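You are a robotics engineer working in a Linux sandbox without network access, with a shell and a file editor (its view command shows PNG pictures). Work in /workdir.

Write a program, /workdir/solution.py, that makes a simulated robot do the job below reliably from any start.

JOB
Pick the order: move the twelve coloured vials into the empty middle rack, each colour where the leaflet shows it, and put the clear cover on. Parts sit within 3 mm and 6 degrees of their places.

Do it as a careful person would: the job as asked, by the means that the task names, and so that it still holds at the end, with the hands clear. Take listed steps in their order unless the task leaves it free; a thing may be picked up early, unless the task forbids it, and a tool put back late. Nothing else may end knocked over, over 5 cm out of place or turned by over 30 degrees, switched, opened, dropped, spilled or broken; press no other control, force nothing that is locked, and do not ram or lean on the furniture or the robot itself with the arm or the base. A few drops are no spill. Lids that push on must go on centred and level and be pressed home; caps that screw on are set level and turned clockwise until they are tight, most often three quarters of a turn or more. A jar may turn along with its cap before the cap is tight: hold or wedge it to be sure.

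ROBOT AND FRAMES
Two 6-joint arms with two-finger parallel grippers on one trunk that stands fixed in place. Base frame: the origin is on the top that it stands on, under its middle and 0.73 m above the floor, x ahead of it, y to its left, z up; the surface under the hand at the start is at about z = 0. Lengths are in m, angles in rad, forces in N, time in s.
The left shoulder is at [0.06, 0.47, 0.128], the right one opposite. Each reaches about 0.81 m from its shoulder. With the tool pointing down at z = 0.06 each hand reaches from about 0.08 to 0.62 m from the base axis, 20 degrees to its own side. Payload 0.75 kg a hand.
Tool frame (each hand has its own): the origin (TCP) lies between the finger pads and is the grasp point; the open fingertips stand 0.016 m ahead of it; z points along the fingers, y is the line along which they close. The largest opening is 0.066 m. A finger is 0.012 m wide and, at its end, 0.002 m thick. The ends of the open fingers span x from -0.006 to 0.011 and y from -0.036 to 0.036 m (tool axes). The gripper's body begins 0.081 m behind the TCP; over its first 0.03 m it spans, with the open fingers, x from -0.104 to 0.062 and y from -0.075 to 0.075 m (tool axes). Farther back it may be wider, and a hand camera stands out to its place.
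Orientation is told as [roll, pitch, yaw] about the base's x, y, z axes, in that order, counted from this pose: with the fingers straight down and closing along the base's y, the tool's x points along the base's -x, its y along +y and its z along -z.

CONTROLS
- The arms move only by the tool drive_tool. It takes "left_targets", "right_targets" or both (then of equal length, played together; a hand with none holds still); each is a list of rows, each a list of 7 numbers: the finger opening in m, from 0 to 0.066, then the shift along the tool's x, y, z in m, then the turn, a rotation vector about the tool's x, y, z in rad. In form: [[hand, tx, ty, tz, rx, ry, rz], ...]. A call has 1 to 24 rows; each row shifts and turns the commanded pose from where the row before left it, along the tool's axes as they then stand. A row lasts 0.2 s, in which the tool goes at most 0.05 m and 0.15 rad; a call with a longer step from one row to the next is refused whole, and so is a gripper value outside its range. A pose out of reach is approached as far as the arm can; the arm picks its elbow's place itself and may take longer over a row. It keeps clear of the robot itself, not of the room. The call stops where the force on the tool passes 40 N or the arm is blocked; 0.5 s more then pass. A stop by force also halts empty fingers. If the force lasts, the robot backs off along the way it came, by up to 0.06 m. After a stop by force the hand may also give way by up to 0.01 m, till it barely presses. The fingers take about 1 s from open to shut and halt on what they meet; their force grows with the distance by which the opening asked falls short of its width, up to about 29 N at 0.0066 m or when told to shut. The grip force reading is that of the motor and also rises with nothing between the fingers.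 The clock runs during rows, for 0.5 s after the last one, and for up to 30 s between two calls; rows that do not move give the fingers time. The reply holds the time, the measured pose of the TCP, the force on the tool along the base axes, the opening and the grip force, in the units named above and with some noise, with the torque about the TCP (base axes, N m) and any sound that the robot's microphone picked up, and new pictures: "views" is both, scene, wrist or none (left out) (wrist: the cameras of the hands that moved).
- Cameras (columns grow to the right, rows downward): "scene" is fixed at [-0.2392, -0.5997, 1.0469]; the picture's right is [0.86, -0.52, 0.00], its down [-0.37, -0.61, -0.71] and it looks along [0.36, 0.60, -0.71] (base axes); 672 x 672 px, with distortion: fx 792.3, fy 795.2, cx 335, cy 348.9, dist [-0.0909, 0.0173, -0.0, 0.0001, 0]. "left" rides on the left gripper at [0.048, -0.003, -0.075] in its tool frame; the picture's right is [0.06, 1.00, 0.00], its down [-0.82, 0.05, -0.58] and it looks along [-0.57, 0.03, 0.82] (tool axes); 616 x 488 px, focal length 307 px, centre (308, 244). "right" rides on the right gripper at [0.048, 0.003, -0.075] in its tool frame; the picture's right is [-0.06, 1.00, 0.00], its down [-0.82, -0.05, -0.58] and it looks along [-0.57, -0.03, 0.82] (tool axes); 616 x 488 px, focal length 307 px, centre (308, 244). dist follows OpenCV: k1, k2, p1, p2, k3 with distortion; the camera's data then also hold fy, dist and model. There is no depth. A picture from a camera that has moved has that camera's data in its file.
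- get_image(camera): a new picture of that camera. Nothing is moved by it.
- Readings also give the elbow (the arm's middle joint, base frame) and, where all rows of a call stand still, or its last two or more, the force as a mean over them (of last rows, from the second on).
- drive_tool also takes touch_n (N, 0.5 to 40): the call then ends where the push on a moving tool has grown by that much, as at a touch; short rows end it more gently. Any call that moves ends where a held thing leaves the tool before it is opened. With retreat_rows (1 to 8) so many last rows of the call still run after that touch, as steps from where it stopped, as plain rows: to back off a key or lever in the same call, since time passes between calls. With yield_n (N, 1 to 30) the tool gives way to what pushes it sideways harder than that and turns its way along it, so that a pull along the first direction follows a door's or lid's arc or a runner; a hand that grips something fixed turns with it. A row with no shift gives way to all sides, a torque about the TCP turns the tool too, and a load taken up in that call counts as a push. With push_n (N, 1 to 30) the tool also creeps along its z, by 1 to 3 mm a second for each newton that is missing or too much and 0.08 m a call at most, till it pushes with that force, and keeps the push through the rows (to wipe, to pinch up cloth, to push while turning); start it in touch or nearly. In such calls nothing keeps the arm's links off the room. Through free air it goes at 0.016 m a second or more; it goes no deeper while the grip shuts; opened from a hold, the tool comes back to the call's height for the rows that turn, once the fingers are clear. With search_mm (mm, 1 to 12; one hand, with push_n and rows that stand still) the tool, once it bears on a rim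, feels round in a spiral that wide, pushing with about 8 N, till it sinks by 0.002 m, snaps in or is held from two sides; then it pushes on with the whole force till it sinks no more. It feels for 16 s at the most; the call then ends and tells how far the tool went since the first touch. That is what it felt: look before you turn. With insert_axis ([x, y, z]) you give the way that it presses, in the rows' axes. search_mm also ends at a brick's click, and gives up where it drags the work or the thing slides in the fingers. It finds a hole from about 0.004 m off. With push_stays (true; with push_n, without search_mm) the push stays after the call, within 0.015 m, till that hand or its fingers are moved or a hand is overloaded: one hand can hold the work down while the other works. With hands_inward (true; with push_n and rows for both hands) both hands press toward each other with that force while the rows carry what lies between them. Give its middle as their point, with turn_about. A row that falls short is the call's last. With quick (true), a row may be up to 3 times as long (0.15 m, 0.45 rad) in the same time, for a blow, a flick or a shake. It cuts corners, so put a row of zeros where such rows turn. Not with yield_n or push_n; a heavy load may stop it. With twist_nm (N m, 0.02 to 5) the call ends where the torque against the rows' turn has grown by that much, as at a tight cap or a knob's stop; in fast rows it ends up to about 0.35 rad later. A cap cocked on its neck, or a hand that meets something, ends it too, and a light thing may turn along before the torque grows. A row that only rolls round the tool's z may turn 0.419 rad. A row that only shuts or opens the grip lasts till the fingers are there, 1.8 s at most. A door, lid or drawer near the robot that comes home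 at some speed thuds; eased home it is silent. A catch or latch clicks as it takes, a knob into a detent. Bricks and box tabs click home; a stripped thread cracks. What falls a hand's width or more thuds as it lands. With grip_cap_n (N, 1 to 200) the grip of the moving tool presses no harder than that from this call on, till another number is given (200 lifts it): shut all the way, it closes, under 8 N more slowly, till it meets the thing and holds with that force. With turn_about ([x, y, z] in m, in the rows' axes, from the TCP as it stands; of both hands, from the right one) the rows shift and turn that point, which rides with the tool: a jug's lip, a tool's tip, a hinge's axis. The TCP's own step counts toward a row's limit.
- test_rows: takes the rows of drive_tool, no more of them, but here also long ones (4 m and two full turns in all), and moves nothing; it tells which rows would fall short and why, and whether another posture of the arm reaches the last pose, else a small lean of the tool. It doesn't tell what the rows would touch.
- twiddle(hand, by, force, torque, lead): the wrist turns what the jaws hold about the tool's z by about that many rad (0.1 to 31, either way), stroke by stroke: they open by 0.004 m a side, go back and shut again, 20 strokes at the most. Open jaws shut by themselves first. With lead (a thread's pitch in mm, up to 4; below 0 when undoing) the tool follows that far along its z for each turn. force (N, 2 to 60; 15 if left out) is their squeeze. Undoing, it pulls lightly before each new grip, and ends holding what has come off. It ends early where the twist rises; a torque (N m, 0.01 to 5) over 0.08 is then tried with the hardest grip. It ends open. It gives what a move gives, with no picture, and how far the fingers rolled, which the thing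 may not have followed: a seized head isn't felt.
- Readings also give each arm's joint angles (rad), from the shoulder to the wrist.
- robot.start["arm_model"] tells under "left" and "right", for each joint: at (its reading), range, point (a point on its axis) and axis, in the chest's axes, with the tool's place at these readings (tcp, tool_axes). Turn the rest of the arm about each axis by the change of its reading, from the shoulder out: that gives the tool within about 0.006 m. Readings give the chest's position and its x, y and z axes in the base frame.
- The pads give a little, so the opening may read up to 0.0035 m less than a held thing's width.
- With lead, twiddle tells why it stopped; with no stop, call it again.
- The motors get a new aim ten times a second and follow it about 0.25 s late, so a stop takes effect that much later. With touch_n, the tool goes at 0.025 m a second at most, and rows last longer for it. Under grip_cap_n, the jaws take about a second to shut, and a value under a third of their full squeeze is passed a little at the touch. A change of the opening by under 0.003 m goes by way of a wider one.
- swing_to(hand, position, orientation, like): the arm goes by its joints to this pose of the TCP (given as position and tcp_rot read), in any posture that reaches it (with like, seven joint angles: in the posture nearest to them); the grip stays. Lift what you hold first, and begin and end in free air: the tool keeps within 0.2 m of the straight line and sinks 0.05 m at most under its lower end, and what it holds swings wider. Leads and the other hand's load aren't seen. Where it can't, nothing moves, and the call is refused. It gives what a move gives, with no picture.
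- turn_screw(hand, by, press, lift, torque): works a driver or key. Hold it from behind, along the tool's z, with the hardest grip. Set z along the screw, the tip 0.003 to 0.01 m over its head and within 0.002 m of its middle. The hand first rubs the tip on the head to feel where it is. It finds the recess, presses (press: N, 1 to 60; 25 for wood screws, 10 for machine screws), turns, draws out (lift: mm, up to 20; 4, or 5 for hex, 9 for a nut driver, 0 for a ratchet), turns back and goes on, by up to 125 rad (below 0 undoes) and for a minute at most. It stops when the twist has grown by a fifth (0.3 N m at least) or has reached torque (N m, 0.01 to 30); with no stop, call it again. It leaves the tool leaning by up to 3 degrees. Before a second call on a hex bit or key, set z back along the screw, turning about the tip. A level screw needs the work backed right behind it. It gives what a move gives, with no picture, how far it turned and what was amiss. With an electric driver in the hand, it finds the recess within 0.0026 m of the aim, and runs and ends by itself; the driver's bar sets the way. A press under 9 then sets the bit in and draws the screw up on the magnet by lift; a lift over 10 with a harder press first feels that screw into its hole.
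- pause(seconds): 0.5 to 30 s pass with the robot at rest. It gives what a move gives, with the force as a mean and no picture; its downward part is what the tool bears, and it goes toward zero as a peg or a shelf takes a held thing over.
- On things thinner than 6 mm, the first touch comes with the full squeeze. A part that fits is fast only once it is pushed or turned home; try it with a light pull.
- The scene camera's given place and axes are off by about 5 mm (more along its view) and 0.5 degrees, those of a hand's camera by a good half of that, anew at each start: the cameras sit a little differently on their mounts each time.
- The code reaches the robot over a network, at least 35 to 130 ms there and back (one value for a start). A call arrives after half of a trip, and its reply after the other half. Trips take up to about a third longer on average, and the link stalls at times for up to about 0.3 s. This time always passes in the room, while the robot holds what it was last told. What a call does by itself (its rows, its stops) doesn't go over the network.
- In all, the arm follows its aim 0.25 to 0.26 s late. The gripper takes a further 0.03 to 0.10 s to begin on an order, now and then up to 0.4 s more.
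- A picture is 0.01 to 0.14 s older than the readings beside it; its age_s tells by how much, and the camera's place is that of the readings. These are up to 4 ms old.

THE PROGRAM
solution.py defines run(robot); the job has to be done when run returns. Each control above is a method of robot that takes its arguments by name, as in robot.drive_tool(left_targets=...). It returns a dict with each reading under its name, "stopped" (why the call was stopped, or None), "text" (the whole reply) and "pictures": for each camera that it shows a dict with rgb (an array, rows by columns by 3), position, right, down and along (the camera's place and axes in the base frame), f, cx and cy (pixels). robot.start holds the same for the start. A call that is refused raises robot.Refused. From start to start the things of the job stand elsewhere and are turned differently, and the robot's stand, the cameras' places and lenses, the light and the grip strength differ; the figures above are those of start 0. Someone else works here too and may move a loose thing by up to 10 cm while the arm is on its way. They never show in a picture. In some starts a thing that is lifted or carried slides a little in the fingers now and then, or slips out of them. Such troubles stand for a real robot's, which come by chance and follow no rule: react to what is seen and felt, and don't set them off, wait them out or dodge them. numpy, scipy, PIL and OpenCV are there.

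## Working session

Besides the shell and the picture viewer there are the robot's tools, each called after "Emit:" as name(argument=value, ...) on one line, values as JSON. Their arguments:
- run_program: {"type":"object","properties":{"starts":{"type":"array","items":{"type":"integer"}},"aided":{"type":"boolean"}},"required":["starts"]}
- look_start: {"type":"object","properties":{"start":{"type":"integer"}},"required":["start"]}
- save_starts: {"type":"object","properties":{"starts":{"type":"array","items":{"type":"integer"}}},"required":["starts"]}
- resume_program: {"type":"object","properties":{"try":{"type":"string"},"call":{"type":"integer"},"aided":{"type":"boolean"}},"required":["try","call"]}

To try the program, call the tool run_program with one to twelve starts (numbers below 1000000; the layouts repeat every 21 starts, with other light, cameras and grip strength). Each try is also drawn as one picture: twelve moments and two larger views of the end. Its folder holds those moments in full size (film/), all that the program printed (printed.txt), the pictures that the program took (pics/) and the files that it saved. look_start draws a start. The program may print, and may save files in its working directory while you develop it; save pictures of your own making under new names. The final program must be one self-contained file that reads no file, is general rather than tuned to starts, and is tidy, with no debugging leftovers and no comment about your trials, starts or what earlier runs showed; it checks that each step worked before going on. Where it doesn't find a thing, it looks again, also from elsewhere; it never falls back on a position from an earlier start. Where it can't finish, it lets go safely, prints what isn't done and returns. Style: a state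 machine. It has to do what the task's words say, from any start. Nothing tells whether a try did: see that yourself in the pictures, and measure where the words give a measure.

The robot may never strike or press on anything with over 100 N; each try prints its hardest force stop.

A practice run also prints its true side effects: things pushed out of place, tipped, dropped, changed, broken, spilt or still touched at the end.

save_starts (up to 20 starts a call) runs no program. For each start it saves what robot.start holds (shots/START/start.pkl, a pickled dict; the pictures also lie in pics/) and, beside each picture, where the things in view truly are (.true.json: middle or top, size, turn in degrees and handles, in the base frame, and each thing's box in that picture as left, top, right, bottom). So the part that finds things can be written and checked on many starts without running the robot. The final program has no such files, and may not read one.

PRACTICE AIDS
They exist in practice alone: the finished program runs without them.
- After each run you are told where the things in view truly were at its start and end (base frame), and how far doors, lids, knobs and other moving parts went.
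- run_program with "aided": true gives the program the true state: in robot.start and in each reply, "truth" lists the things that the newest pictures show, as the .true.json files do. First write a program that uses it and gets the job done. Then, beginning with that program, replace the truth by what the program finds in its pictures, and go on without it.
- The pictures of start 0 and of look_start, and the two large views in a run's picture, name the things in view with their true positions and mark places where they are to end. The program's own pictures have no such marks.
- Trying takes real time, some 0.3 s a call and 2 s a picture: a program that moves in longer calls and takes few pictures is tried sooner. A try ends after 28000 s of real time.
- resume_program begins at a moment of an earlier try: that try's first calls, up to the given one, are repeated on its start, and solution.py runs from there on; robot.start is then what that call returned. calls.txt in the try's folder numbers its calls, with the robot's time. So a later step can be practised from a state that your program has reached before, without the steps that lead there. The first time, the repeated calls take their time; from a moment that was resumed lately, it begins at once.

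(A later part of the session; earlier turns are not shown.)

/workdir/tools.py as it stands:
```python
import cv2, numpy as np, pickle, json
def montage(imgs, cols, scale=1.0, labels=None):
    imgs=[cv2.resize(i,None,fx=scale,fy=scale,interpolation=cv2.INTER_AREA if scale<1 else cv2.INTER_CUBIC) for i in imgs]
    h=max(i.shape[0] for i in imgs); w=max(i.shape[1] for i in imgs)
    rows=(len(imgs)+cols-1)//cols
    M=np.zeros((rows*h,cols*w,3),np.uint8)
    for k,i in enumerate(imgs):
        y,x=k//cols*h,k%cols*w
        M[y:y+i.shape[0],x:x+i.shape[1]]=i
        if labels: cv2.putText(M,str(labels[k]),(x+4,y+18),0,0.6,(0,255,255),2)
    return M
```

View /workdir/tmp/a.png

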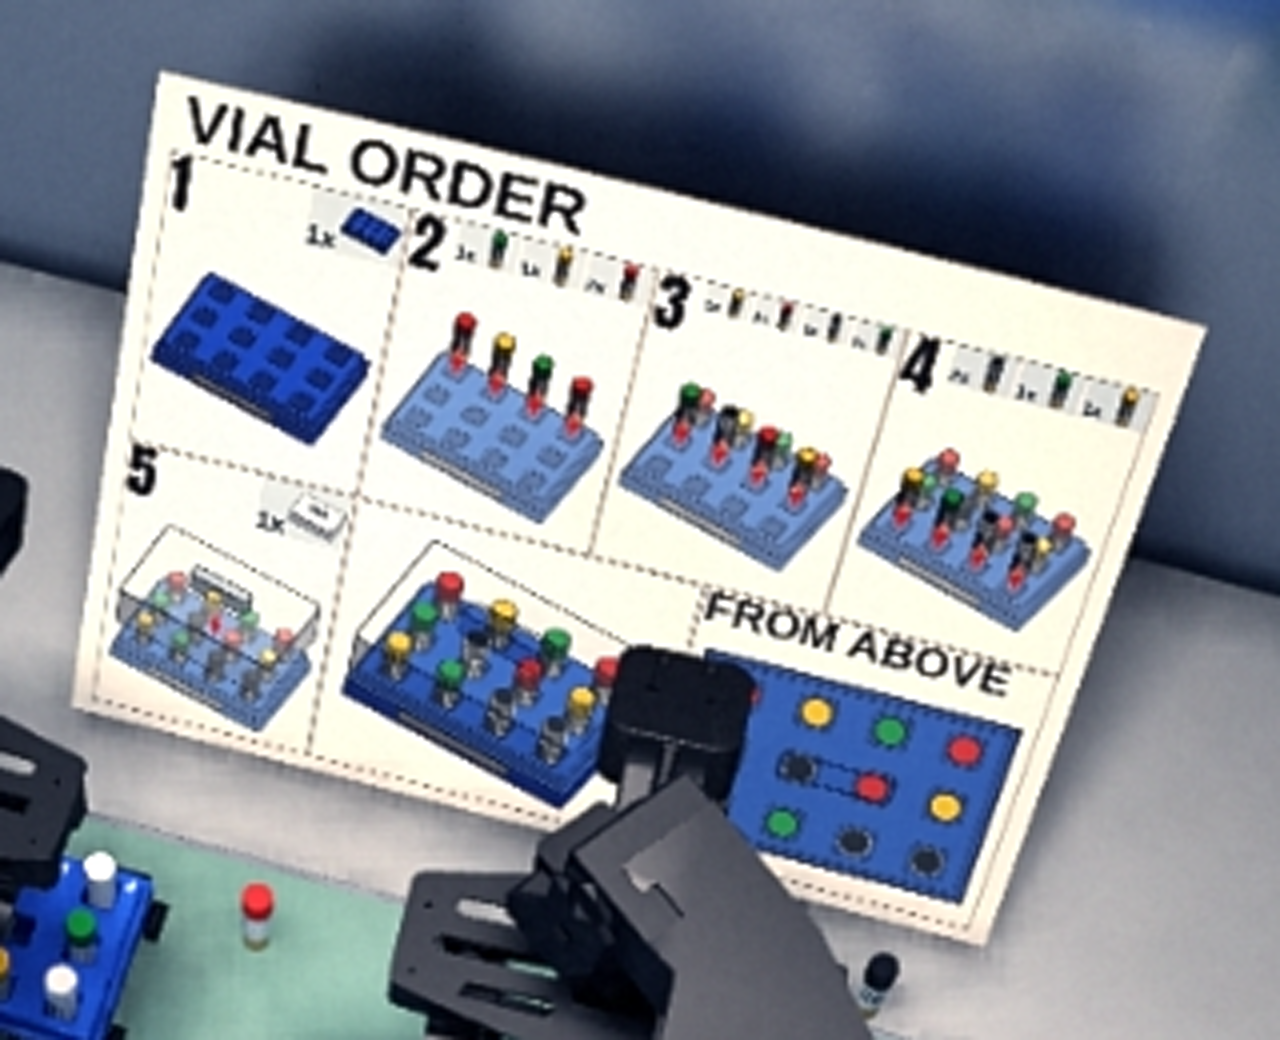

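View /workdir/tmp/b.png

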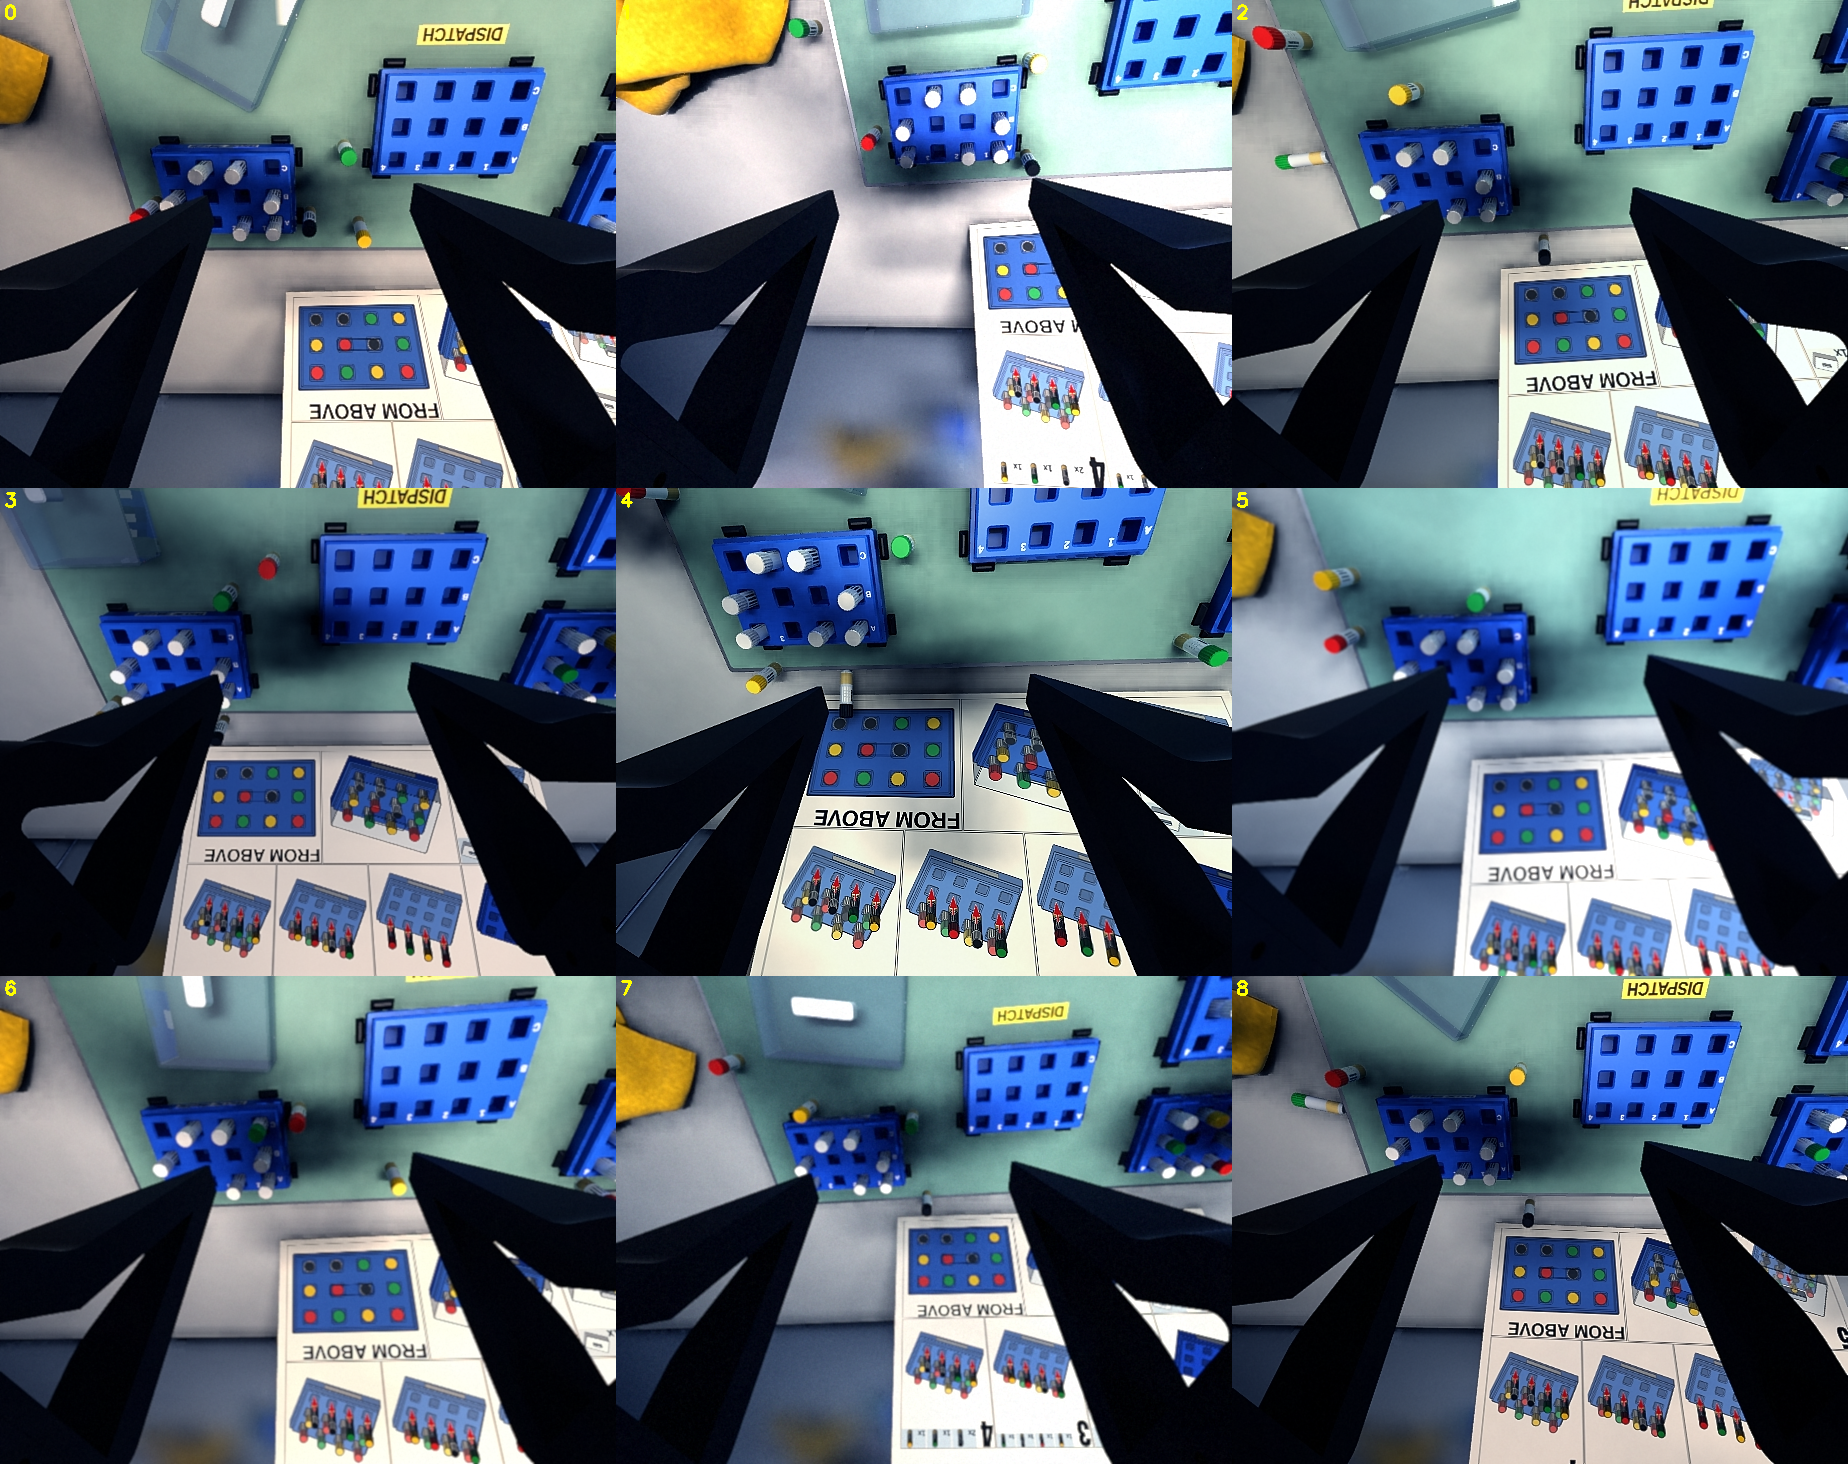

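```bash
cd /workdir; python3 -c "
import json,pickle
for s in range(17,40):
    t=json.load(open(f'shots/{s}/pics/000_scene.true.json'))['things']
    d=pickle.load(open(f'shots/{s}/start.pkl','rb'))
    print(s,'L',d['left_position'],'R',d['right_position'])
    print('   ',' '.join('%s(%d,%d,%d%s)'%(x['name'][0] if x['name'][0]!='c' else 'COV',x['centre'][0]*1000,x['centre'][1]*1000,x['centre'][2]*1000,(',y%d'%x['yaw'] if x['tilt']>20 or x['name'][0]=='c' else '')+(',t%d'%x['tilt'] if x['tilt']>0 else '')) for x in t if x['name'][0]!='w' and 'tilt' in x))
names={}
for s in range(40):
  for c in ['scene','left','right']:
    for x in json.load(open(f'shots/{s}/pics/000_{c}.true.json'))['things']:
        names.setdefault(x['name'],(s,x))
for k,v in names.items(): print(v)
"
```

```text
17 L [0.2926, 0.1983, 0.2851] R [0.2887, -0.0084, 0.2229]
    r(468,271,32) b(400,335,35) g(387,190,32) y(373,275,35) y(307,335,35) g(244,391,32) r(223,295,32) b(196,254,24) b(493,-40,24) r(443,-208,32) g(365,-244,6,y-173,t89) y(410,-187,32) COV(260,-110,38,y57) t(340,90,21)
18 L [0.3287, 0.2589, 0.2895] R [0.3437, -0.0766, 0.2233]
    r(405,172,32) b(350,285,35) g(343,165,32) y(323,225,35) y(257,285,35) g(131,239,6,y90,t89) r(175,315,32) b(166,180,32) b(415,-132,32) r(272,-68,32) g(275,-117,32) y(334,-244,32) COV(198,-213,38,y-153)
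19 L [0.2976, 0.3917, 0.2945] R [0.3951, -0.4696, 0.2031]
    r(456,366,32) b(400,335,35) g(400,245,35) y(373,275,35) y(307,335,35) g(280,305,35) r(215,383,32) b(253,245,35) b(499,45,6,y-83,t89) r(340,3,32) g(362,-25,32) COV(251,-152,38,y33)
20 L [0.3299, 0.438, 0.3344] R [0.2894, -0.0003, 0.2231]
    r(412,288,32) b(350,335,35) g(350,245,35) y(323,275,35) y(257,335,35) g(230,305,35) r(132,344,24) b(131,260,6,y93,t89) b(410,-122,32) r(202,-47,32) g(329,-8,14,y178,t89) y(330,-240,10,y179,t98) COV(177,-168,38,y-155)
21 L [0.2831, 0.3082, 0.3475] R [0.2878, -0.0126, 0.2234]
    r(433,291,24) b(350,335,35) g(449,230,6,y87,t89) y(323,275,35) y(257,335,35) g(131,345,6,y-92,t89) r(180,414,24) b(203,245,35) b(375,-32,32) r(363,-187,32) g(309,0,32) y(386,19,32) COV(200,-83,38,y-29)
22 L [0.3489, 0.048, 0.2232] R [0.2779, -0.2178, 0.3112]
    r(456,68,32) b(400,135,35) g(400,45,35) y(373,75,35) y(307,135,35) g(195,94,24) r(253,135,35) b(216,52,32) b(443,-233,32) r(408,-391,32) g(313,-434,24) y(354,-239,32) COV(280,-310,38,y-90)
23 L [0.3458, 0.0656, 0.2236] R [0.3628, -0.3217, 0.2586]
    r(427,105,35) b(400,135,35) g(400,45,35) y(373,75,35) y(307,135,35) g(280,105,35) r(213,189,32) b(253,45,35) b(486,-215,24) r(288,-398,32) g(382,-444,6,y4,t89) y(327,-318,32) COV(245,-295,38,y100)
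24 L [0.3361, 0.1059, 0.224] R [0.3138, -0.1604, 0.2546]
    r(435,27,32) b(400,185,35) g(400,95,35) y(373,125,35) y(307,185,35) g(280,155,35) r(224,243,32) b(253,95,35) b(485,-236,24) r(315,-163,32) g(338,-201,32) y(453,-349,32) COV(250,-302,38,y-179)
25 L [0.3534, 0.287, 0.273] R [0.3456, -0.0704, 0.2234]
    r(410,250,32) b(350,285,35) g(402,165,32) y(323,225,35) y(257,285,35) g(131,262,6,y-89,t89) r(190,374,6,y-4,t89) b(203,195,35) b(446,-144,20,y-162,t50) r(275,-250,32) g(318,-72,32) y(419,-215,32) COV(213,-121,38,y161)
26 L [0.2814, 0.2145, 0.2861] R [0.3502, -0.0448, 0.2232]
    r(490,268,24) b(400,285,35) g(486,151,24) y(373,225,35) y(307,285,35) g(222,293,32) r(251,338,32) b(211,218,32) b(460,-216,32) r(371,-256,32) g(341,-133,32) y(323,-244,32) COV(203,-156,37,y72,t7)
27 L [0.2947, 0.1949, 0.2772] R [0.3454, -0.0725, 0.2233]
    r(459,156,32) b(400,235,35) g(400,145,35) y(373,175,35) y(307,235,35) g(215,191,32) r(249,285,32) b(253,145,35) b(510,-274,24) r(367,-131,32) g(373,-165,35) y(431,-43,32) COV(261,-184,38,y-6) t(340,-10,21)
28 L [0.336, 0.1069, 0.224] R [0.3233, -0.1406, 0.2247]
    r(427,155,35) b(400,185,35) g(400,95,35) y(373,125,35) y(307,185,35) g(221,146,32) r(181,174,6,y90,t89) b(171,93,24) b(465,-171,32) r(294,-353,32) g(361,-180,32) y(342,-289,32) COV(257,-241,38,y-98)
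29 L [0.3452, 0.2357, 0.2625] R [0.345, -0.0716, 0.2236]
    r(377,255,35) b(350,285,35) g(350,195,35) y(323,225,35) y(257,285,35) g(181,317,32) r(203,285,35) b(168,197,32) b(437,-79,24) r(285,-239,32) g(317,-294,6,y-12,t89) y(284,-83,32) COV(183,-126,38,y142)
30 L [0.3335, 0.1134, 0.2243] R [0.3118, -0.1644, 0.2254]
    r(494,115,24) b(400,185,35) g(400,95,35) y(373,125,35) y(307,185,35) g(218,215,32) r(215,184,32) b(253,95,35) b(434,-364,32) r(334,-274,32) g(384,-181,32) y(431,-117,32) COV(236,-252,38,y-82)
31 L [0.3166, 0.4155, 0.2913] R [0.3959, -0.4699, 0.2037]
    r(377,305,35) b(350,335,35) g(350,245,35) y(323,275,35) y(257,335,35) g(131,334,6,y83,t89) r(209,371,32) b(203,245,35) b(419,-133,32) r(263,-126,32) g(275,-15,32) y(389,60,32) COV(163,-163,36,y-92,t6)
32 L [0.318, 0.1533, 0.2822] R [0.3412, -0.0901, 0.2236]
    r(485,208,24) b(400,235,35) g(400,145,35) y(373,175,35) y(307,235,35) g(192,247,11,y84,t100) r(187,263,24) b(185,146,24) b(463,-289,32) r(322,-176,32) g(366,-307,32) y(332,-311,32) COV(235,-223,38,y-85) t(340,-10,21)
33 L [0.3608, 0.4439, 0.3246] R [0.2886, -0.0095, 0.223]
    r(482,341,24) b(400,335,35) g(400,245,35) y(373,275,35) y(307,335,35) g(195,325,24) r(215,375,32) b(253,245,35) b(460,31,32) r(336,-54,32) g(346,0,32) y(424,50,32) COV(212,-124,38,y117) t(340,90,21)
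34 L [0.3351, 0.1082, 0.224] R [0.3661, -0.1997, 0.2246]
    r(516,193,24) b(400,185,35) g(400,95,35) y(373,125,35) y(307,185,35) g(195,179,24) r(221,220,32) b(253,95,35) b(456,-274,32) r(252,-360,32) g(373,-215,35) y(462,-326,32) COV(188,-253,36,y-5,t5)
35 L [0.2824, 0.2126, 0.3088] R [0.35, -0.0476, 0.2231]
    r(448,204,12,y37,t77) b(350,285,35) g(350,195,35) y(323,225,35) y(257,285,35) g(187,319,32) b(203,195,35) b(448,-116,15,y79,t66) r(339,-260,32) y(454,-154,6,y-93,t89) COV(126,-135,35,y-63,t5)
36 L [0.3144, 0.1601, 0.2621] R [0.3247, -0.1382, 0.2244]
    r(459,158,32) b(400,185,35) g(400,95,35) y(373,125,35) y(307,185,35) g(214,200,32) r(253,185,35) b(223,82,32) b(500,-248,7,y73,t89) r(384,-173,32) g(348,-162,32) y(503,-329,24) COV(248,-267,38,y142) t(340,-60,21)
37 L [0.3134, 0.1618, 0.2247] R [0.3294, -0.1262, 0.248]
    r(464,161,32) b(400,235,35) g(494,224,24) y(373,175,35) y(307,235,35) g(231,315,24) r(180,251,6,y-84,t89) b(192,157,24) b(441,-132,32) r(400,-195,35) g(359,-298,32) y(351,-122,32) COV(256,-261,38,y-111)
38 L [0.2905, 0.2015, 0.2834] R [0.3499, -0.0456, 0.2228]
    r(468,271,32) b(400,335,35) g(387,190,32) y(373,275,35) y(307,335,35) g(244,391,32) r(223,295,32) b(196,254,24) b(493,-40,24) r(443,-208,32) g(365,-244,6,y-173,t89) y(410,-187,32) COV(260,-110,38,y57)
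39 L [0.3881, 0.3796, 0.2573] R [0.3508, -0.0371, 0.2227]
    r(405,172,32) b(350,285,35) g(343,165,32) y(323,225,35) y(257,285,35) g(131,239,6,y90,t89) r(175,315,32) b(166,180,32) b(415,-132,32) r(272,-68,32) g(275,-117,32) y(334,-244,32) COV(198,-213,38,y-153) t(290,40,21)
(0, {'name': 'red capped vial', 'centre': [0.433, 0.291, 0.024], 'size': [0.013, 0.013, 0.048], 'yaw': -55.0, 'tilt': 0, 'foot_top_z': [0.0, 0.048], 'box': [397, 314, 405, 336]})
(0, {'name': 'black capped vial', 'centre': [0.35, 0.335, 0.035], 'size': [0.013, 0.013, 0.048], 'yaw': -76.0, 'tilt': 0, 'foot_top_z': [0.011, 0.059], 'box': [348, 312, 355, 327]})
(0, {'name': 'green capped vial', 'centre': [0.449, 0.23, 0.006], 'size': [0.013, 0.013, 0.048], 'yaw': 87.0, 'tilt': 89, 'foot_top_z': [-0.002, 0.015], 'box': [413, 344, 437, 355]})
(0, {'name': 'yellow capped vial', 'centre': [0.323, 0.275, 0.035], 'size': [0.013, 0.013, 0.048], 'yaw': -68.0, 'tilt': 0, 'foot_top_z': [0.011, 0.059], 'box': [352, 335, 360, 351]})
(0, {'name': 'clear rack cover', 'centre': [0.2, -0.083, 0.038], 'size': [0.128, 0.086, 0.059], 'yaw': -29.0, 'tilt': 0, 'foot_top_z': [0.008, 0.067], 'box': [369, 489, 461, 555]})
(0, {'name': 'white capped vial', 'centre': [0.35, -0.065, 0.035], 'size': [0.013, 0.013, 0.048], 'yaw': -94.0, 'tilt': 0, 'foot_top_z': [0.011, 0.059]})
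(12, {'name': 'twelve well dispatch rack', 'centre': [0.34, 0.09, 0.021], 'size': [0.128, 0.086, 0.025], 'yaw': -90.0, 'tilt': 0, 'foot_top_z': [0.008, 0.033], 'box': [299, 364, 391, 438]})
(15, {'name': 'picking board', 'centre': [0.34, -0.06, 0.007], 'size': [0.62, 0.27, 0.014], 'yaw': -90.0, 'tilt': 0, 'foot_top_z': [0.0, 0.014], 'box': [192, 232, 581, 538]})
(19, {'name': 'yellow towel', 'centre': [0.295, -0.376, 0.027], 'corners': [[0.219, -0.306, 0.007], [0.311, -0.501, 0.009], [0.358, -0.494, 0.003], [0.313, -0.267, 0.01]], 'top_z': 0.093, 'own_corners': [[0.219, -0.306, 0.007], [0.303, -0.398, 0.003], [0.358, -0.494, 0.003], [0.24, -0.336, 0.027]], 'lies_open': 0.21, 'box': [407, 510, 547, 617]})
```

```bash
cd /workdir; mkdir -p exp; cat > exp/base.py <<'EOF'
import numpy as np, pickle, time, os
from scipy.spatial.transform import Rotation as Rot
R0=np.diag([-1.,1,-1])
def rpy2R(r): return Rot.from_euler('xyz',r).as_matrix()@R0
LOG=[]
class Arm:
    def __init__(s,robot,side):
        s.robot=robot; s.side=side; s.upd(robot.start); s.cp=s.p.copy(); s.cR=s.R.copy(); s.g=0.066
    def upd(s,r):
        s.r=r; s.p=np.array(r[s.side+'_position']); s.R=rpy2R(r[s.side+'_tcp_rot'])
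    def rows(s,p,R,step=0.03,rstep=0.12,n=None):
        p=np.array(p,float)
        rv=Rot.from_matrix(s.cR.T@R).as_rotvec()
        if n is None: n=max(1,int(np.ceil(max(np.linalg.norm(p-s.cp)/step,np.linalg.norm(rv)/rstep))))
        rows=[];Rc=s.cR.copy();d=(p-s.cp)/n
        for i in range(n):
            rows.append([s.g]+list(map(float,Rc.T@d))+list(map(float,rv/n))); Rc=Rc@Rot.from_rotvec(rv/n).as_matrix()
        s.cp=p; s.cR=R.copy()
        return rows
    def drive(s,rows,views='none',tag='',**k):
        while rows:
            a,rows=rows[:24],rows[24:]
            t=time.time()
            r=s.robot.drive_tool(**{s.side+'_targets':a},views=views if not rows else 'none',**k)
            s.upd(r)
        e=s.p-s.cp; er=Rot.from_matrix(s.R@s.cR.T).as_rotvec()
        print(tag,s.side[0],'t=%.1f'%r['time'],'cmd',np.round(s.cp*1000,1),'err',np.round(e*1000,1),np.round(np.degrees(er),1),'F',r[s.side+'_wrist_force'],'op',r[s.side+'_opening'],r[s.side+'_grip_force'],r['stopped'],'(%.1fs)'%(time.time()-t))
        LOG.append(dict(tag=tag,side=s.side,cp=s.cp.copy(),cR=s.cR.copy(),r=r))
        return r
    def go(s,p,rpy=None,views='none',tag='',hold=0,R=None,step=0.03,n=None,**k):
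        if R is None: R=s.cR if rpy is None else rpy2R(rpy)
        return s.drive(s.rows(p,R,step=step,n=n)+[[s.g,0,0,0,0,0,0]]*hold,views,tag,**k)
def save(robot):
    pickle.dump(dict(start=robot.start,log=LOG),open('log.pkl','wb'))
EOF
cat > exp/e1.py <<'EOF'
def run(robot):
    print(os.getcwd(), os.path.exists('/workdir/tools.py'))
    L=Arm(robot,'left'); R=Arm(robot,'right')
    try:
        r=R.go(R.cp,tag='zero'); print(r['text'])
        R.go(R.cp,tag='zero'); R.go(R.cp,tag='zero',hold=5)
        R.go([0.27,0.0,0.16],[0,0,0],tag='a',views='wrist')
        R.go(R.cp,tag='zero');R.go(R.cp,tag='zero',hold=5)
        for ax in range(3):
            for sg in (1,-1):
                for i in range(7):
                    p=R.cp.copy(); p[ax]+=0.002*sg; R.go(p,tag='ax%d'%ax)
        R.go([0.29,0.06,0.10],[0,0,0],tag='b',views='wrist')
        R.go([0.29,0.09,0.075],[0,0,0],tag='b',views='wrist')
        R.go([0.29,0.09,0.09],[0,0,0.8],tag='b',views='wrist')
        R.go([0.29,0.09,0.11],[0,-0.6,1.0],tag='b',views='wrist')
        R.go([0.29,0.09,0.11],[0,0.5,0],tag='b',views='wrist')
        R.go([0.2,-0.08,0.14],[0,0,0],tag='cover',views='wrist')
        R.go([0.2,-0.08,0.10],[0,0,-0.5],tag='cover',views='wrist')
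        R.go([0.3,-0.1,0.25],[0,0.3,0],tag='survey',views='wrist')
        R.go([0.25,-0.3,0.25],[0,0.3,0],tag='survey',views='wrist')
        L.go([0.3,0.3,0.25],[0,0.3,0],tag='survey',views='both')
        L.go([0.3,0.29,0.11],[0,0,0],tag='rack',views='wrist')
        L.go([0.15,0.345,0.10],[0,0,0],tag='lying',views='wrist')
        L.go([0.3,0.2,0.25],[0,0,0],tag='up')
        R.go([0.3,-0.05,0.22],[0,0,0],tag='pose')
        L.go([0.3,0.17,0.25],[0,-0.9,-1.57],tag='lookother',views='both')
        R.go([0.3,-0.05,0.22],[0,0,1.57],tag='pose')
        r=robot.get_image(camera='left'); LOG.append(dict(tag='img',r=r)); print(r['text'])
        R.g=0.013
        R.go([0.3,-0.05,0.22],[0,0,1.57],tag='pose',views='wrist',hold=5)
        r=robot.get_image(camera='left'); LOG.append(dict(tag='img',r=r))
        R.g=0.0
        R.go([0.3,-0.05,0.22],[0,0,0],tag='pose',views='wrist',hold=5)
        r=robot.get_image(camera='left'); LOG.append(dict(tag='img',r=r))
    finally: save(robot)
EOF
cat exp/base.py exp/e1.py > solution.py
```

```text
(no output)
```

Emit:
run_program(starts=[0], aided=true)

```text
start 0: the program ran to its end; ended at 83 s after 69 calls; force stops 0; side effects: none; picture: runs/003_start0/film.png
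truly, at the start (base frame, m): red capped vial middle [0.433, 0.291, 0.024], turned -55.0 degrees; black capped vial middle [0.35, 0.335, 0.035], turned -76.0 degrees; green capped vial middle [0.449, 0.23, 0.006], turned 87.0 degrees; yellow capped vial middle [0.323, 0.275, 0.035], turned -68.0 degrees; yellow capped vial middle [0.257, 0.335, 0.035], turned -139.0 degrees; green capped vial middle [0.131, 0.345, 0.006], turned -92.0 degrees; red capped vial middle [0.18, 0.414, 0.024], turned 42.0 degrees; black capped vial middle [0.203, 0.245, 0.035], turned -88.0 degrees; black capped vial middle [0.375, -0.032, 0.032], turned -75.0 degrees; red capped vial middle [0.363, -0.187, 0.032], turned 175.0 degrees; green capped vial middle [0.309, 0.0, 0.032], turned 124.0 degrees; yellow capped vial middle [0.386, 0.019, 0.032], turned 111.0 degrees; clear rack cover middle [0.2, -0.083, 0.038], turned -29.0 degrees; white capped vial middle [0.35, -0.065, 0.035], turned -94.0 degrees; white capped vial middle [0.323, -0.095, 0.035], turned -132.0 degrees; white capped vial middle [0.377, -0.065, 0.035], turned -35.0 degrees
truly, at the end (base frame, m): red capped vial middle [0.433, 0.291, 0.024], turned -55.0 degrees; black capped vial middle [0.35, 0.335, 0.035], turned -76.0 degrees; yellow capped vial middle [0.323, 0.275, 0.035], turned -68.0 degrees; yellow capped vial middle [0.257, 0.335, 0.035], turned -139.0 degrees; green capped vial middle [0.131, 0.345, 0.006], turned -92.0 degrees; red capped vial middle [0.18, 0.414, 0.024], turned 42.0 degrees; black capped vial middle [0.203, 0.245, 0.035], turned -88.0 degrees; black capped vial middle [0.375, -0.032, 0.032], turned -75.0 degrees; red capped vial middle [0.363, -0.187, 0.032], turned 175.0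 degrees; green capped vial middle [0.309, 0.0, 0.032], turned 124.0 degrees; yellow capped vial middle [0.386, 0.019, 0.032], turned 111.0 degrees; clear rack cover middle [0.2, -0.083, 0.038], turned -29.0 degrees; white capped vial middle [0.323, -0.095, 0.035], turned -132.0 degrees; white capped vial middle [0.323, -0.125, 0.035], turned -36.0 degrees; white capped vial middle [0.323, 0.245, 0.035], turned -81.0 degrees; white capped vial middle [0.35, -0.065, 0.035], turned -94.0 degrees
[-0.4  0.8 -3.5] [-0.5  0.2  0.1] F [4.5, 8.9, 3.6] op 0.066 0.0 None (1.5s)
ax2 r t=41.2 cmd [270.   0. 162.] err [-0.6  0.5 -6.2] [-0.7  0.3  0.1] F [5.4, 10.6, 2.3] op 0.066 0.1 None (0.7s)
ax2 r t=42.1 cmd [270.   0. 160.] err [-0.4  0.8 -4.2] [-0.5  0.2  0.1] F [3.8, 9.3, 2.1] op 0.066 0.0 None (0.6s)
b r t=43.3 cmd [290.  60. 100.] err [ 0.2 -3.6  2.9] [0.1 0.  0.1] F [-5.4, -11.2, -1.8] op 0.066 0.2 None (1.8s)
b r t=44.1 cmd [290.  90.  75.] err [  0.4 -23.7  19.2] [ 0.3 -0.1  0. ] F [-0.9, -4.2, 0.1] op 0.066 0.1 None (1.4s)
b r t=45.2 cmd [290.  90.  90.] err [ -0.1 -24.4   6.6] [  0.3   0.  -36.2] F [-0.9, -3.1, 1.7] op 0.066 0.1 None (2.4s)
b r t=47.0 cmd [290.  90. 110.] err [ -1.7 -23.   -7.1] [ -1.3   0.2 -36.3] F [3.5, 11.8, -0.5] op 0.066 0.0 None (3.8s)
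b r t=50.2 cmd [290.  90. 110.] err [  1.3 -22.3  10.6] [  1.   -0.9 -35.9] F [-0.2, 0.5, 2.8] op 0.066 0.1 None (4.2s)
cover r t=52.3 cmd [200. -80. 140.] err [-86.   66.6  -2.2] [  0.   -0.3 -36.1] F [1.5, 9.6, -0.1] op 0.066 0.0 None (3.7s)
cover r t=54.1 cmd [200. -80. 100.] err [-84.9  64.1   8.8] [  1.   -0.3 -35.8] F [-1.0, 1.6, 2.1] op 0.066 0.0 None (2.8s)
survey r t=56.2 cmd [ 300. -100.  250.] err [-118.6    6.2   -5.6] [ -0.7  -0.5 -36.3] F [0.5, 1.7, -2.8] op 0.066 0.0 None (3.6s)
survey r t=58.2 cmd [ 250. -300.  250.] err [-225.1   76.3    1. ] [  0.6  -0.6 -36.1] F [1.2, 4.0, 3.1] op 0.066 0.1 None (4.8s)
survey l t=60.2 cmd [300. 300. 250.] err [-0.8 -1.3  2.3] [ 0.2 -0.9 -0.2] F [0.3, 0.1, 2.3] op 0.066 0.0 None (4.6s)
rack l t=61.9 cmd [300. 290. 110.] err [ 1.5 -2.1  0.2] [0.3 0.  0. ] F [4.4, -1.9, 0.1] op 0.066 0.0 None (2.6s)
lying l t=63.7 cmd [150. 345. 100.] err [ 5.9 -2.   0.3] [-0.1 -0.7 -0. ] F [2.3, -2.8, 0.9] op 0.066 0.0 None (2.6s)
up l t=66.2 cmd [300. 200. 250.] err [-1.2  2.  -1.4] [ 0.5 -0.3 -0.2] F [-3.7, 4.7, -2.8] op 0.066 0.0 None (2.0s)
pose r t=68.6 cmd [300. -50. 220.] err [-89.9  -5.8   5. ] [  0.5   0.1 -36.1] F [-2.8, -6.7, -3.2] op 0.066 0.1 None (3.2s)
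lookother l t=72.3 cmd [300. 170. 250.] err [0.3 0.7 2.1] [ 0.2 -1.1 -0.1] F [-0.3, -0.4, 2.6] op 0.066 0.0 None (5.3s)
pose r t=75.8 cmd [300. -50. 220.] err [-87.9  -4.1   5.1] [  0.5  -0.1 -36.1] F [-2.8, -5.8, -2.6] op 0.066 0.1 None (3.0s)
taken
pose r t=78.3 cmd [300. -50. 220.] err [-87.4  -4.    5.3] [  0.5  -0.3 -36. ] F [-2.6, -4.9, -1.9] op 0.0127 0.0 None (2.9s)
pose r t=82.9 cmd [300. -50. 220.] err [-86.5  -4.    4.6] [  0.6  -0.2 -35.7] F [0.0, 1.4, 0.1] op 0.0 22.6 None (4.5s)
```

```bash
cd /workdir; ls runs/003_start0 runs/003_start0/pics | head -80; head -75 runs/003_start0/printed.txt | cut -c1-170; python3 -c "
import pickle
d=pickle.load(open('runs/003_start0/log.pkl','rb'))
for l in d['log']:
    if l['tag']=='b': print(l['r']['text'][:900]);print('--')
" | grep -v left_
```

```text
runs/003_start0:
calls.txt
film
film.png
log.pkl
pics
printed.txt
solution.py

runs/003_start0/pics:
000_left.json
000_left.png
000_right.json
000_right.png
000_scene.json
000_scene.png
004_right.json
004_right.png
056_right.json
056_right.png
057_right.json
057_right.png
058_right.json
058_right.png
060_right.json
060_right.png
061_right.json
061_right.png
063_right.json
063_right.png
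064_right.json
064_right.png
065_right.json
065_right.png
067_right.json
067_right.png
068_left.json
068_left.png
068_scene.json
068_scene.png
069_left.json
069_left.png
070_left.json
070_left.png
074_left.json
074_left.png
074_scene.json
074_scene.png
076_left.json
076_left.png
077_right.json
077_right.png
079_left.json
079_left.png
080_right.json
080_right.png
081_left.json
081_left.png
/workdir/runs/003_start0 True
zero r t=0.8 cmd [287.6 -20.7 223.2] err [ 0.2  0.1 -1.4] [0. 0. 0.] F [2.9, 8.1, 4.6] op 0.066 0.0 None (0.8s)
time: 0.8
left_position: [0.3483, 0.4319, 0.3102]
left_tcp_rot: [0.0, 0.012, 0.0]
left_wrist_force: [2.9, 0.9, 2.6]
left_mean force: [1.79, -0.34, 2.23]
left_torque: [-0.06, 0.14, 0.0]
left_opening: 0.066
left_grip_force: 0.1
left_joint angles: [0.131, -0.187, 0.0, 1.501, 0.002, 1.84, 0.131]
left_elbow: [0.063, 0.4699, 0.434]
right_position: [0.2878, -0.0206, 0.2218]
right_tcp_rot: [-0.016, 0.009, 0.005]
right_wrist_force: [2.9, 8.1, 4.6]
right_mean force: [2.35, 4.35, 2.41]
right_torque: [-0.14, 0.13, 0.0]
right_opening: 0.066
right_grip_force: 0.0
right_joint angles: [1.101, 0.597, 0.0, 0.707, 0.0, 1.855, 1.096]
right_elbow: [0.1592, -0.2762, 0.3428]
right joints allow a turn about the tool's z of: [1.92, -4.014]
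chest position: [0.0001, 0.0001, 0.128]
chest axes: [[1.0, 0.0, 0.0], [0.0, 1.0, 0.0], [0.0, 0.0, 1.0]]
zero r t=1.6 cmd [287.6 -20.7 223.2] err [ 0.2  0.  -1.6] [0. 0. 0.] F [4.0, 8.2, 4.3] op 0.066 0.0 None (0.7s)
zero r t=3.5 cmd [287.6 -20.7 223.2] err [ 0.2  0.  -1.6] [0. 0. 0.] F [3.0, 6.3, 3.7] op 0.066 0.1 None (1.4s)
a r t=4.7 cmd [270.   0. 160.] err [ 1.2  1.  -0.9] [-0.4 -0.   0.2] F [2.5, 7.5, 2.3] op 0.066 0.1 None (1.9s)
zero r t=5.5 cmd [270.   0. 160.] err [ 1.3  1.2 -1.1] [-0.4 -0.   0.2] F [3.1, 6.7, 2.5] op 0.066 0.1 None (0.8s)
zero r t=7.3 cmd [270.   0. 160.] err [ 1.3  1.1 -1.2] [-0.4 -0.   0.2] F [3.1, 6.3, 2.1] op 0.066 0.0 None (2.3s)
ax0 r t=8.2 cmd [272.   0. 160.] err [-0.7  1.1 -1.2] [-0.4 -0.   0.2] F [-2.7, -5.3, -3.1] op 0.066 0.0 None (0.8s)
ax0 r t=9.0 cmd [274.   0. 160.] err [-1.6  0.5 -1.4] [-0.4 -0.   0.2] F [-1.7, -4.1, -1.5] op 0.066 0.0 None (0.8s)
ax0 r t=9.8 cmd [276.   0. 160.] err [-2.6  0.1 -1.3] [-0.4 -0.   0.2] F [-1.3, -3.2, -1.8] op 0.066 0.1 None (0.7s)
ax0 r t=10.7 cmd [278.   0. 160.] err [-2.6  0.   0.9] [-0.2 -0.1  0.2] F [-3.5, -9.1, -3.4] op 0.066 0.1 None (0.8s)
ax0 r t=11.5 cmd [280.   0. 160.] err [-2.3 -0.9  1. ] [-0.1 -0.1  0.2] F [-3.7, -6.9, -2.7] op 0.066 0.1 None (1.7s)
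ax0 r t=12.3 cmd [282.   0. 160.] err [-2.8 -1.3  3.3] [ 0.  -0.2  0.2] F [-4.7, -10.7, -3.7] op 0.066 0.0 None (0.8s)
ax0 r t=13.1 cmd [284.   0. 160.] err [-3.1 -1.1  2.6] [ 0.  -0.2  0.2] F [-4.8, -10.2, -2.2] op 0.066 0.1 None (0.9s)
ax0 r t=14.0 cmd [282.   0. 160.] err [-0.8 -1.   2.3] [ 0.  -0.2  0.2] F [-1.6, -4.2, -2.0] op 0.066 0.0 None (0.8s)
ax0 r t=14.8 cmd [280.   0. 160.] err [ 1.  -1.   1.6] [-0.1 -0.2  0.1] F [2.7, 4.7, 2.9] op 0.066 0.1 None (1.0s)
ax0 r t=15.6 cmd [278.   0. 160.] err [ 1.1 -1.  -1.2] [-0.3 -0.1  0.1] F [3.8, 7.4, 2.8] op 0.066 0.1 None (0.7s)
ax0 r t=16.4 cmd [276.   0. 160.] err [ 1. -1. -3.] [-0.6  0.1  0.1] F [4.0, 8.2, 2.8] op 0.066 0.0 None (1.0s)
ax0 r t=17.3 cmd [274.   0. 160.] err [ 1.3 -0.2 -3.2] [-0.6  0.1  0.1] F [3.6, 7.9, 1.8] op 0.066 0.1 None (2.0s)
ax0 r t=18.1 cmd [272.   0. 160.] err [ 1.3  0.1 -6.8] [-0.8  0.2  0.1] F [4.7, 10.2, 2.4] op 0.066 0.1 None (0.9s)
ax0 r t=18.9 cmd [270.   0. 160.] err [ 1.6 -0.3 -9.3] [-1.   0.4  0. ] F [6.3, 13.0, 2.8] op 0.066 0.0 None (0.8s)
ax1 r t=19.7 cmd [270.   2. 160.] err [ 1.3 -1.5 -7.4] [-0.8  0.3  0. ] F [-0.2, -3.0, -2.5] op 0.066 0.0 None (0.8s)
ax1 r t=20.6 cmd [270.   4. 160.] err [ 1.3 -1.9 -2.7] [-0.4  0.1  0. ] F [-3.3, -6.0, -3.5] op 0.066 0.0 None (0.8s)
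ax1 r t=21.4 cmd [270.   6. 160.] err [ 1.5 -2.4  1.2] [ 0.1 -0.1  0. ] F [-3.8, -8.8, -3.1] op 0.066 0.0 None (0.8s)
ax1 r t=22.2 cmd [270.   8. 160.] err [ 1.5 -2.1  2.6] [ 0.2 -0.1  0. ] F [-4.5, -10.2, -3.3] op 0.066 0.0 None (0.7s)
ax1 r t=23.0 cmd [270.  10. 160.] err [ 1.4 -2.5  3.1] [ 0.2 -0.1  0. ] F [-4.3, -11.5, -3.0] op 0.066 0.0 None (1.9s)
ax1 r t=23.9 cmd [270.  12. 160.] err [ 1.9 -2.   1.9] [ 0.2 -0.1  0. ] F [-4.7, -10.9, -3.7] op 0.066 0.1 None (0.8s)
ax1 r t=24.7 cmd [270.  14. 160.] err [ 0.9 -1.7  2.7] [ 0.2 -0.1  0. ] F [-4.8, -10.6, -3.5] op 0.066 0.0 None (0.8s)
ax1 r t=25.6 cmd [270.  12. 160.] err [0.6 0.2 0.5] [ 0.  -0.1  0. ] F [2.3, 6.3, 2.7] op 0.066 0.1 None (0.8s)
ax1 r t=26.4 cmd [270.  10. 160.] err [ 0.1  1.  -3.6] [-0.4  0.1  0.1] F [4.9, 9.2, 3.4] op 0.066 0.0 None (0.7s)
ax1 r t=27.2 cmd [270.   8. 160.] err [-1.   0.9 -8.6] [-1.   0.4  0.1] F [6.7, 14.7, 2.4] op 0.066 0.1 None (0.7s)
ax1 r t=28.0 cmd [270.   6. 160.] err [-0.9  1.1 -9.5] [-1.   0.4  0.1] F [6.6, 14.0, 2.2] op 0.066 0.1 None (1.2s)
ax1 r t=28.9 cmd [270.   4. 160.] err [-1.3  1.2 -8.3] [-0.9  0.4  0.1] F [6.1, 14.6, 2.4] op 0.066 0.1 None (2.0s)
ax1 r t=29.7 cmd [270.   2. 160.] err [-1.3  1.3 -8.8] [-1.   0.4  0.1] F [6.1, 14.1, 2.5] op 0.066 0.0 None (0.8s)
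ax1 r t=30.5 cmd [270.   0. 160.] err [-1.6  1.2 -7.8] [-1.   0.4  0.1] F [6.8, 14.0, 1.6] op 0.066 0.1 None (0.8s)
ax2 r t=31.3 cmd [270.   0. 162.] err [-1.9  0.5 -9.4] [-1.1  0.5  0.1] F [-0.1, 0.4, -2.5] op 0.066 0.1 None (0.8s)
ax2 r t=32.1 cmd [270.   0. 164.] err [ -2.    0.1 -11.1] [-1.2  0.5  0.1] F [0.0, 2.5, -4.4] op 0.066 0.1 None (0.9s)
ax2 r t=33.0 cmd [270.   0. 166.] err [-1.2 -0.4 -9.7] [-1.1  0.4  0.1] F [-0.3, 0.3, -3.5] op 0.066 0.1 None (1.0s)
ax2 r t=33.8 cmd [270.   0. 168.] err [-1.   0.1 -8. ] [-0.9  0.4  0.1] F [-0.8, -1.1, -3.3] op 0.066 0.0 None (0.8s)
ax2 r t=34.6 cmd [270.   0. 170.] err [-1.2 -0.4 -9.5] [-1.   0.4  0.1] F [-0.1, -1.4, -2.9] op 0.066 0.1 None (1.5s)
ax2 r t=35.5 cmd [270.   0. 172.] err [-1.2 -0.9 -9.5] [-1.   0.4  0.1] F [-0.3, -0.7, -3.9] op 0.066 0.0 None (0.7s)
ax2 r t=36.3 cmd [270.   0. 174.] err [-0.9 -0.3 -7.2] [-0.8  0.3  0.1] F [-1.2, -2.9, -3.7] op 0.066 0.1 None (0.7s)
ax2 r t=37.1 cmd [270.   0. 172.] err [-0.4  0.5 -5.1] [-0.5  0.2  0.1] F [3.8, 9.7, 2.9] op 0.066 0.1 None (0.9s)
ax2 r t=37.9 cmd [270.   0. 170.] err [-0.5  0.8 -3.8] [-0.5  0.2  0.1] F [4.5, 9.7, 2.9] op 0.066 0.0 None (1.0s)
ax2 r t=38.8 cmd [270.   0. 168.] err [-0.6  0.7 -3.2] [-0.5  0.2  0.1] F [2.2, 5.4, 2.4] op 0.066 0.1 None (0.9s)
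ax2 r t=39.6 cmd [270.   0. 166.] err [-0.6  0.4 -4.9] [-0.6  0.3  0.1] F [4.1, 11.2, 3.8] op 0.066 0.1 None (0.7s)
ax2 r t=40.4 cmd [270.   0. 164.] err [-0.4  0.8 -3.5] [-0.5  0.2  0.1] F [4.5, 8.9, 3.6] op 0.066 0.0 None (1.5s)
ax2 r t=41.2 cmd [270.   0. 162.] err [-0.6  0.5 -6.2] [-0.7  0.3  0.1] F [5.4, 10.6, 2.3] op 0.066 0.1 None (0.7s)
ax2 r t=42.1 cmd [270.   0. 160.] err [-0.4  0.8 -4.2] [-0.5  0.2  0.1] F [3.8, 9.3, 2.1] op 0.066 0.0 None (0.6s)
b r t=43.3 cmd [290.  60. 100.] err [ 0.2 -3.6  2.9] [0.1 0.  0.1] F [-5.4, -11.2, -1.8] op 0.066 0.2 None (1.8s)
b r t=44.1 cmd [290.  90.  75.] err [  0.4 -23.7  19.2] [ 0.3 -0.1  0. ] F [-0.9, -4.2, 0.1] op 0.066 0.1 None (1.4s)
b r t=45.2 cmd [290.  90.  90.] err [ -0.1 -24.4   6.6] [  0.3   0.  -36.2] F [-0.9, -3.1, 1.7] op 0.066 0.1 None (2.4s)
b r t=47.0 cmd [290.  90. 110.] err [ -1.7 -23.   -7.1] [ -1.3   0.2 -36.3] F [3.5, 11.8, -0.5] op 0.066 0.0 None (3.8s)
time: 43.3
right_position: [0.2902, 0.0564, 0.1029]
right_tcp_rot: [0.002, 0.0, 0.002]
right_wrist_force: [-5.4, -11.2, -1.8]
right_torque: [0.08, -0.07, 0.01]
right_opening: 0.066
right_grip_force: 0.2
right_joint angles: [1.159, 0.946, 0.0, 0.464, 0.0, 1.73, 1.157]
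right_elbow: [0.1719, -0.215, 0.255]
right joints allow a turn about the tool's z of: [1.745, -4.189]
chest position: [0.0001, 0.0001, 0.128]
chest axes: [[1.0, 0.0, 0.0], [0.0, 1.0, 0.0], [0.0, 0.0, 1.0]]
--
time: 44.1
right_position: [0.2904, 0.0663, 0.0942]
right_tcp_rot: [0.005, -0.001, 0.0]
right_wrist_force: [-0.9, -4.2, 0.1]
right_torque: [0.1, -0.07, 0.05]
right_opening: 0.066
right_grip_force: 0.1
right_joint angles: [1.164, 1.075, 0.0, 0.239, 0.002, 1.82, 1.162]
right_elbow: [0.1758, -0.2019, 0.2179]
right hand out of reach, approached as far as the arm can: row 1 (row 1: the arm is stretched; short by 0.007 m and 0.0 rad)
right joints allow a turn about the tool's z of: [1.745, -4.189]
chest position: [0.0001, 0.0001, 0.128]
chest axes: [[1.0, 0.0, 0.0], [0.0, 1.0, 0.0], [0.0, 0.0, 1.0]]
--
time: 45.2
right_position: [0.2899, 0.0656, 0.0966]
right_tcp_rot: [0.004, -0.002, 0.168]
right_wrist_force: [-0.9, -3.1, 1.7]
right_torque: [0.17, -0.06, 0.02]
right_opening: 0.066
right_grip_force: 0.1
right_joint angles: [1.164, 1.079, 0.0, 0.225, 0.002, 1.833, 0.997]
right_elbow: [0.1761, -0.2011, 0.217]
right hand out of reach, approached as far as the arm can: row 2 (row 2: the arm is stretched; short by 0.003 m and 0.052 rad)
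right joints allow a turn about the tool's z of: [1.92, -4.014]
chest position: [0.0001, 0.0001, 0.128]
chest axes: [[1.0, 0.0, 0.0], [0.0, 1.0, 0.0], [0.0, 0.0, 1.0]]
--
time: 47.0
right_position: [0.2883, 0.067, 0.1029]
right_tcp_rot: [-0.018, -0.583, 0.377]
right_wrist_force: [3.5, 11.8, -0.5]
right_torque: [-0.11, 0.04, -0.04]
right_opening: 0.066
right_grip_force: 0.0
right_joint angles: [1.326, 0.62, 0.0, 1.18, -0.552, 1.061, 1.159]
right_elbow: [0.1139, -0.254, 0.3379]
right joints allow a turn about the tool's z of: [1.745, -4.189]
chest position: [0.0001, 0.0001, 0.128]
chest axes: [[1.0, 0.0, 0.0], [0.0, 1.0, 0.0], [0.0, 0.0, 1.0]]
--
time: 50.2
right_position: [0.2913, 0.0677, 0.1206]
right_tcp_rot: [0.023, 0.491, -0.615]
right_wrist_force: [-0.2, 0.5, 2.8]
right_torque: [0.0, -0.09, -0.02]
right_opening: 0.066
right_grip_force: 0.1
right_joint angles: [1.004, 0.885, 0.0, 0.604, 0.49, 1.599, 1.649]
right_elbow: [0.2049, -0.2419, 0.2718]
right joints allow a turn about the tool's z of: [1.396, -4.712]
chest position: [0.0001, 0.0001, 0.128]
chest axes: [[1.0, 0.0, 0.0], [0.0, 1.0, 0.0], [0.0, 0.0, 1.0]]
--
```

```bash
cd /workdir; python3 -c "
from tools import *
P='runs/003_start0/pics/'
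n=['057_right','060_right','061_right','063_right','068_left','069_left','070_left','074_left','076_left','077_right','079_left','080_right']
cv2.imwrite('tmp/a.png',montage([cv2.imread(P+x+'.png') for x in n],3,1.0,n))
"
```

```text
(no output)
```

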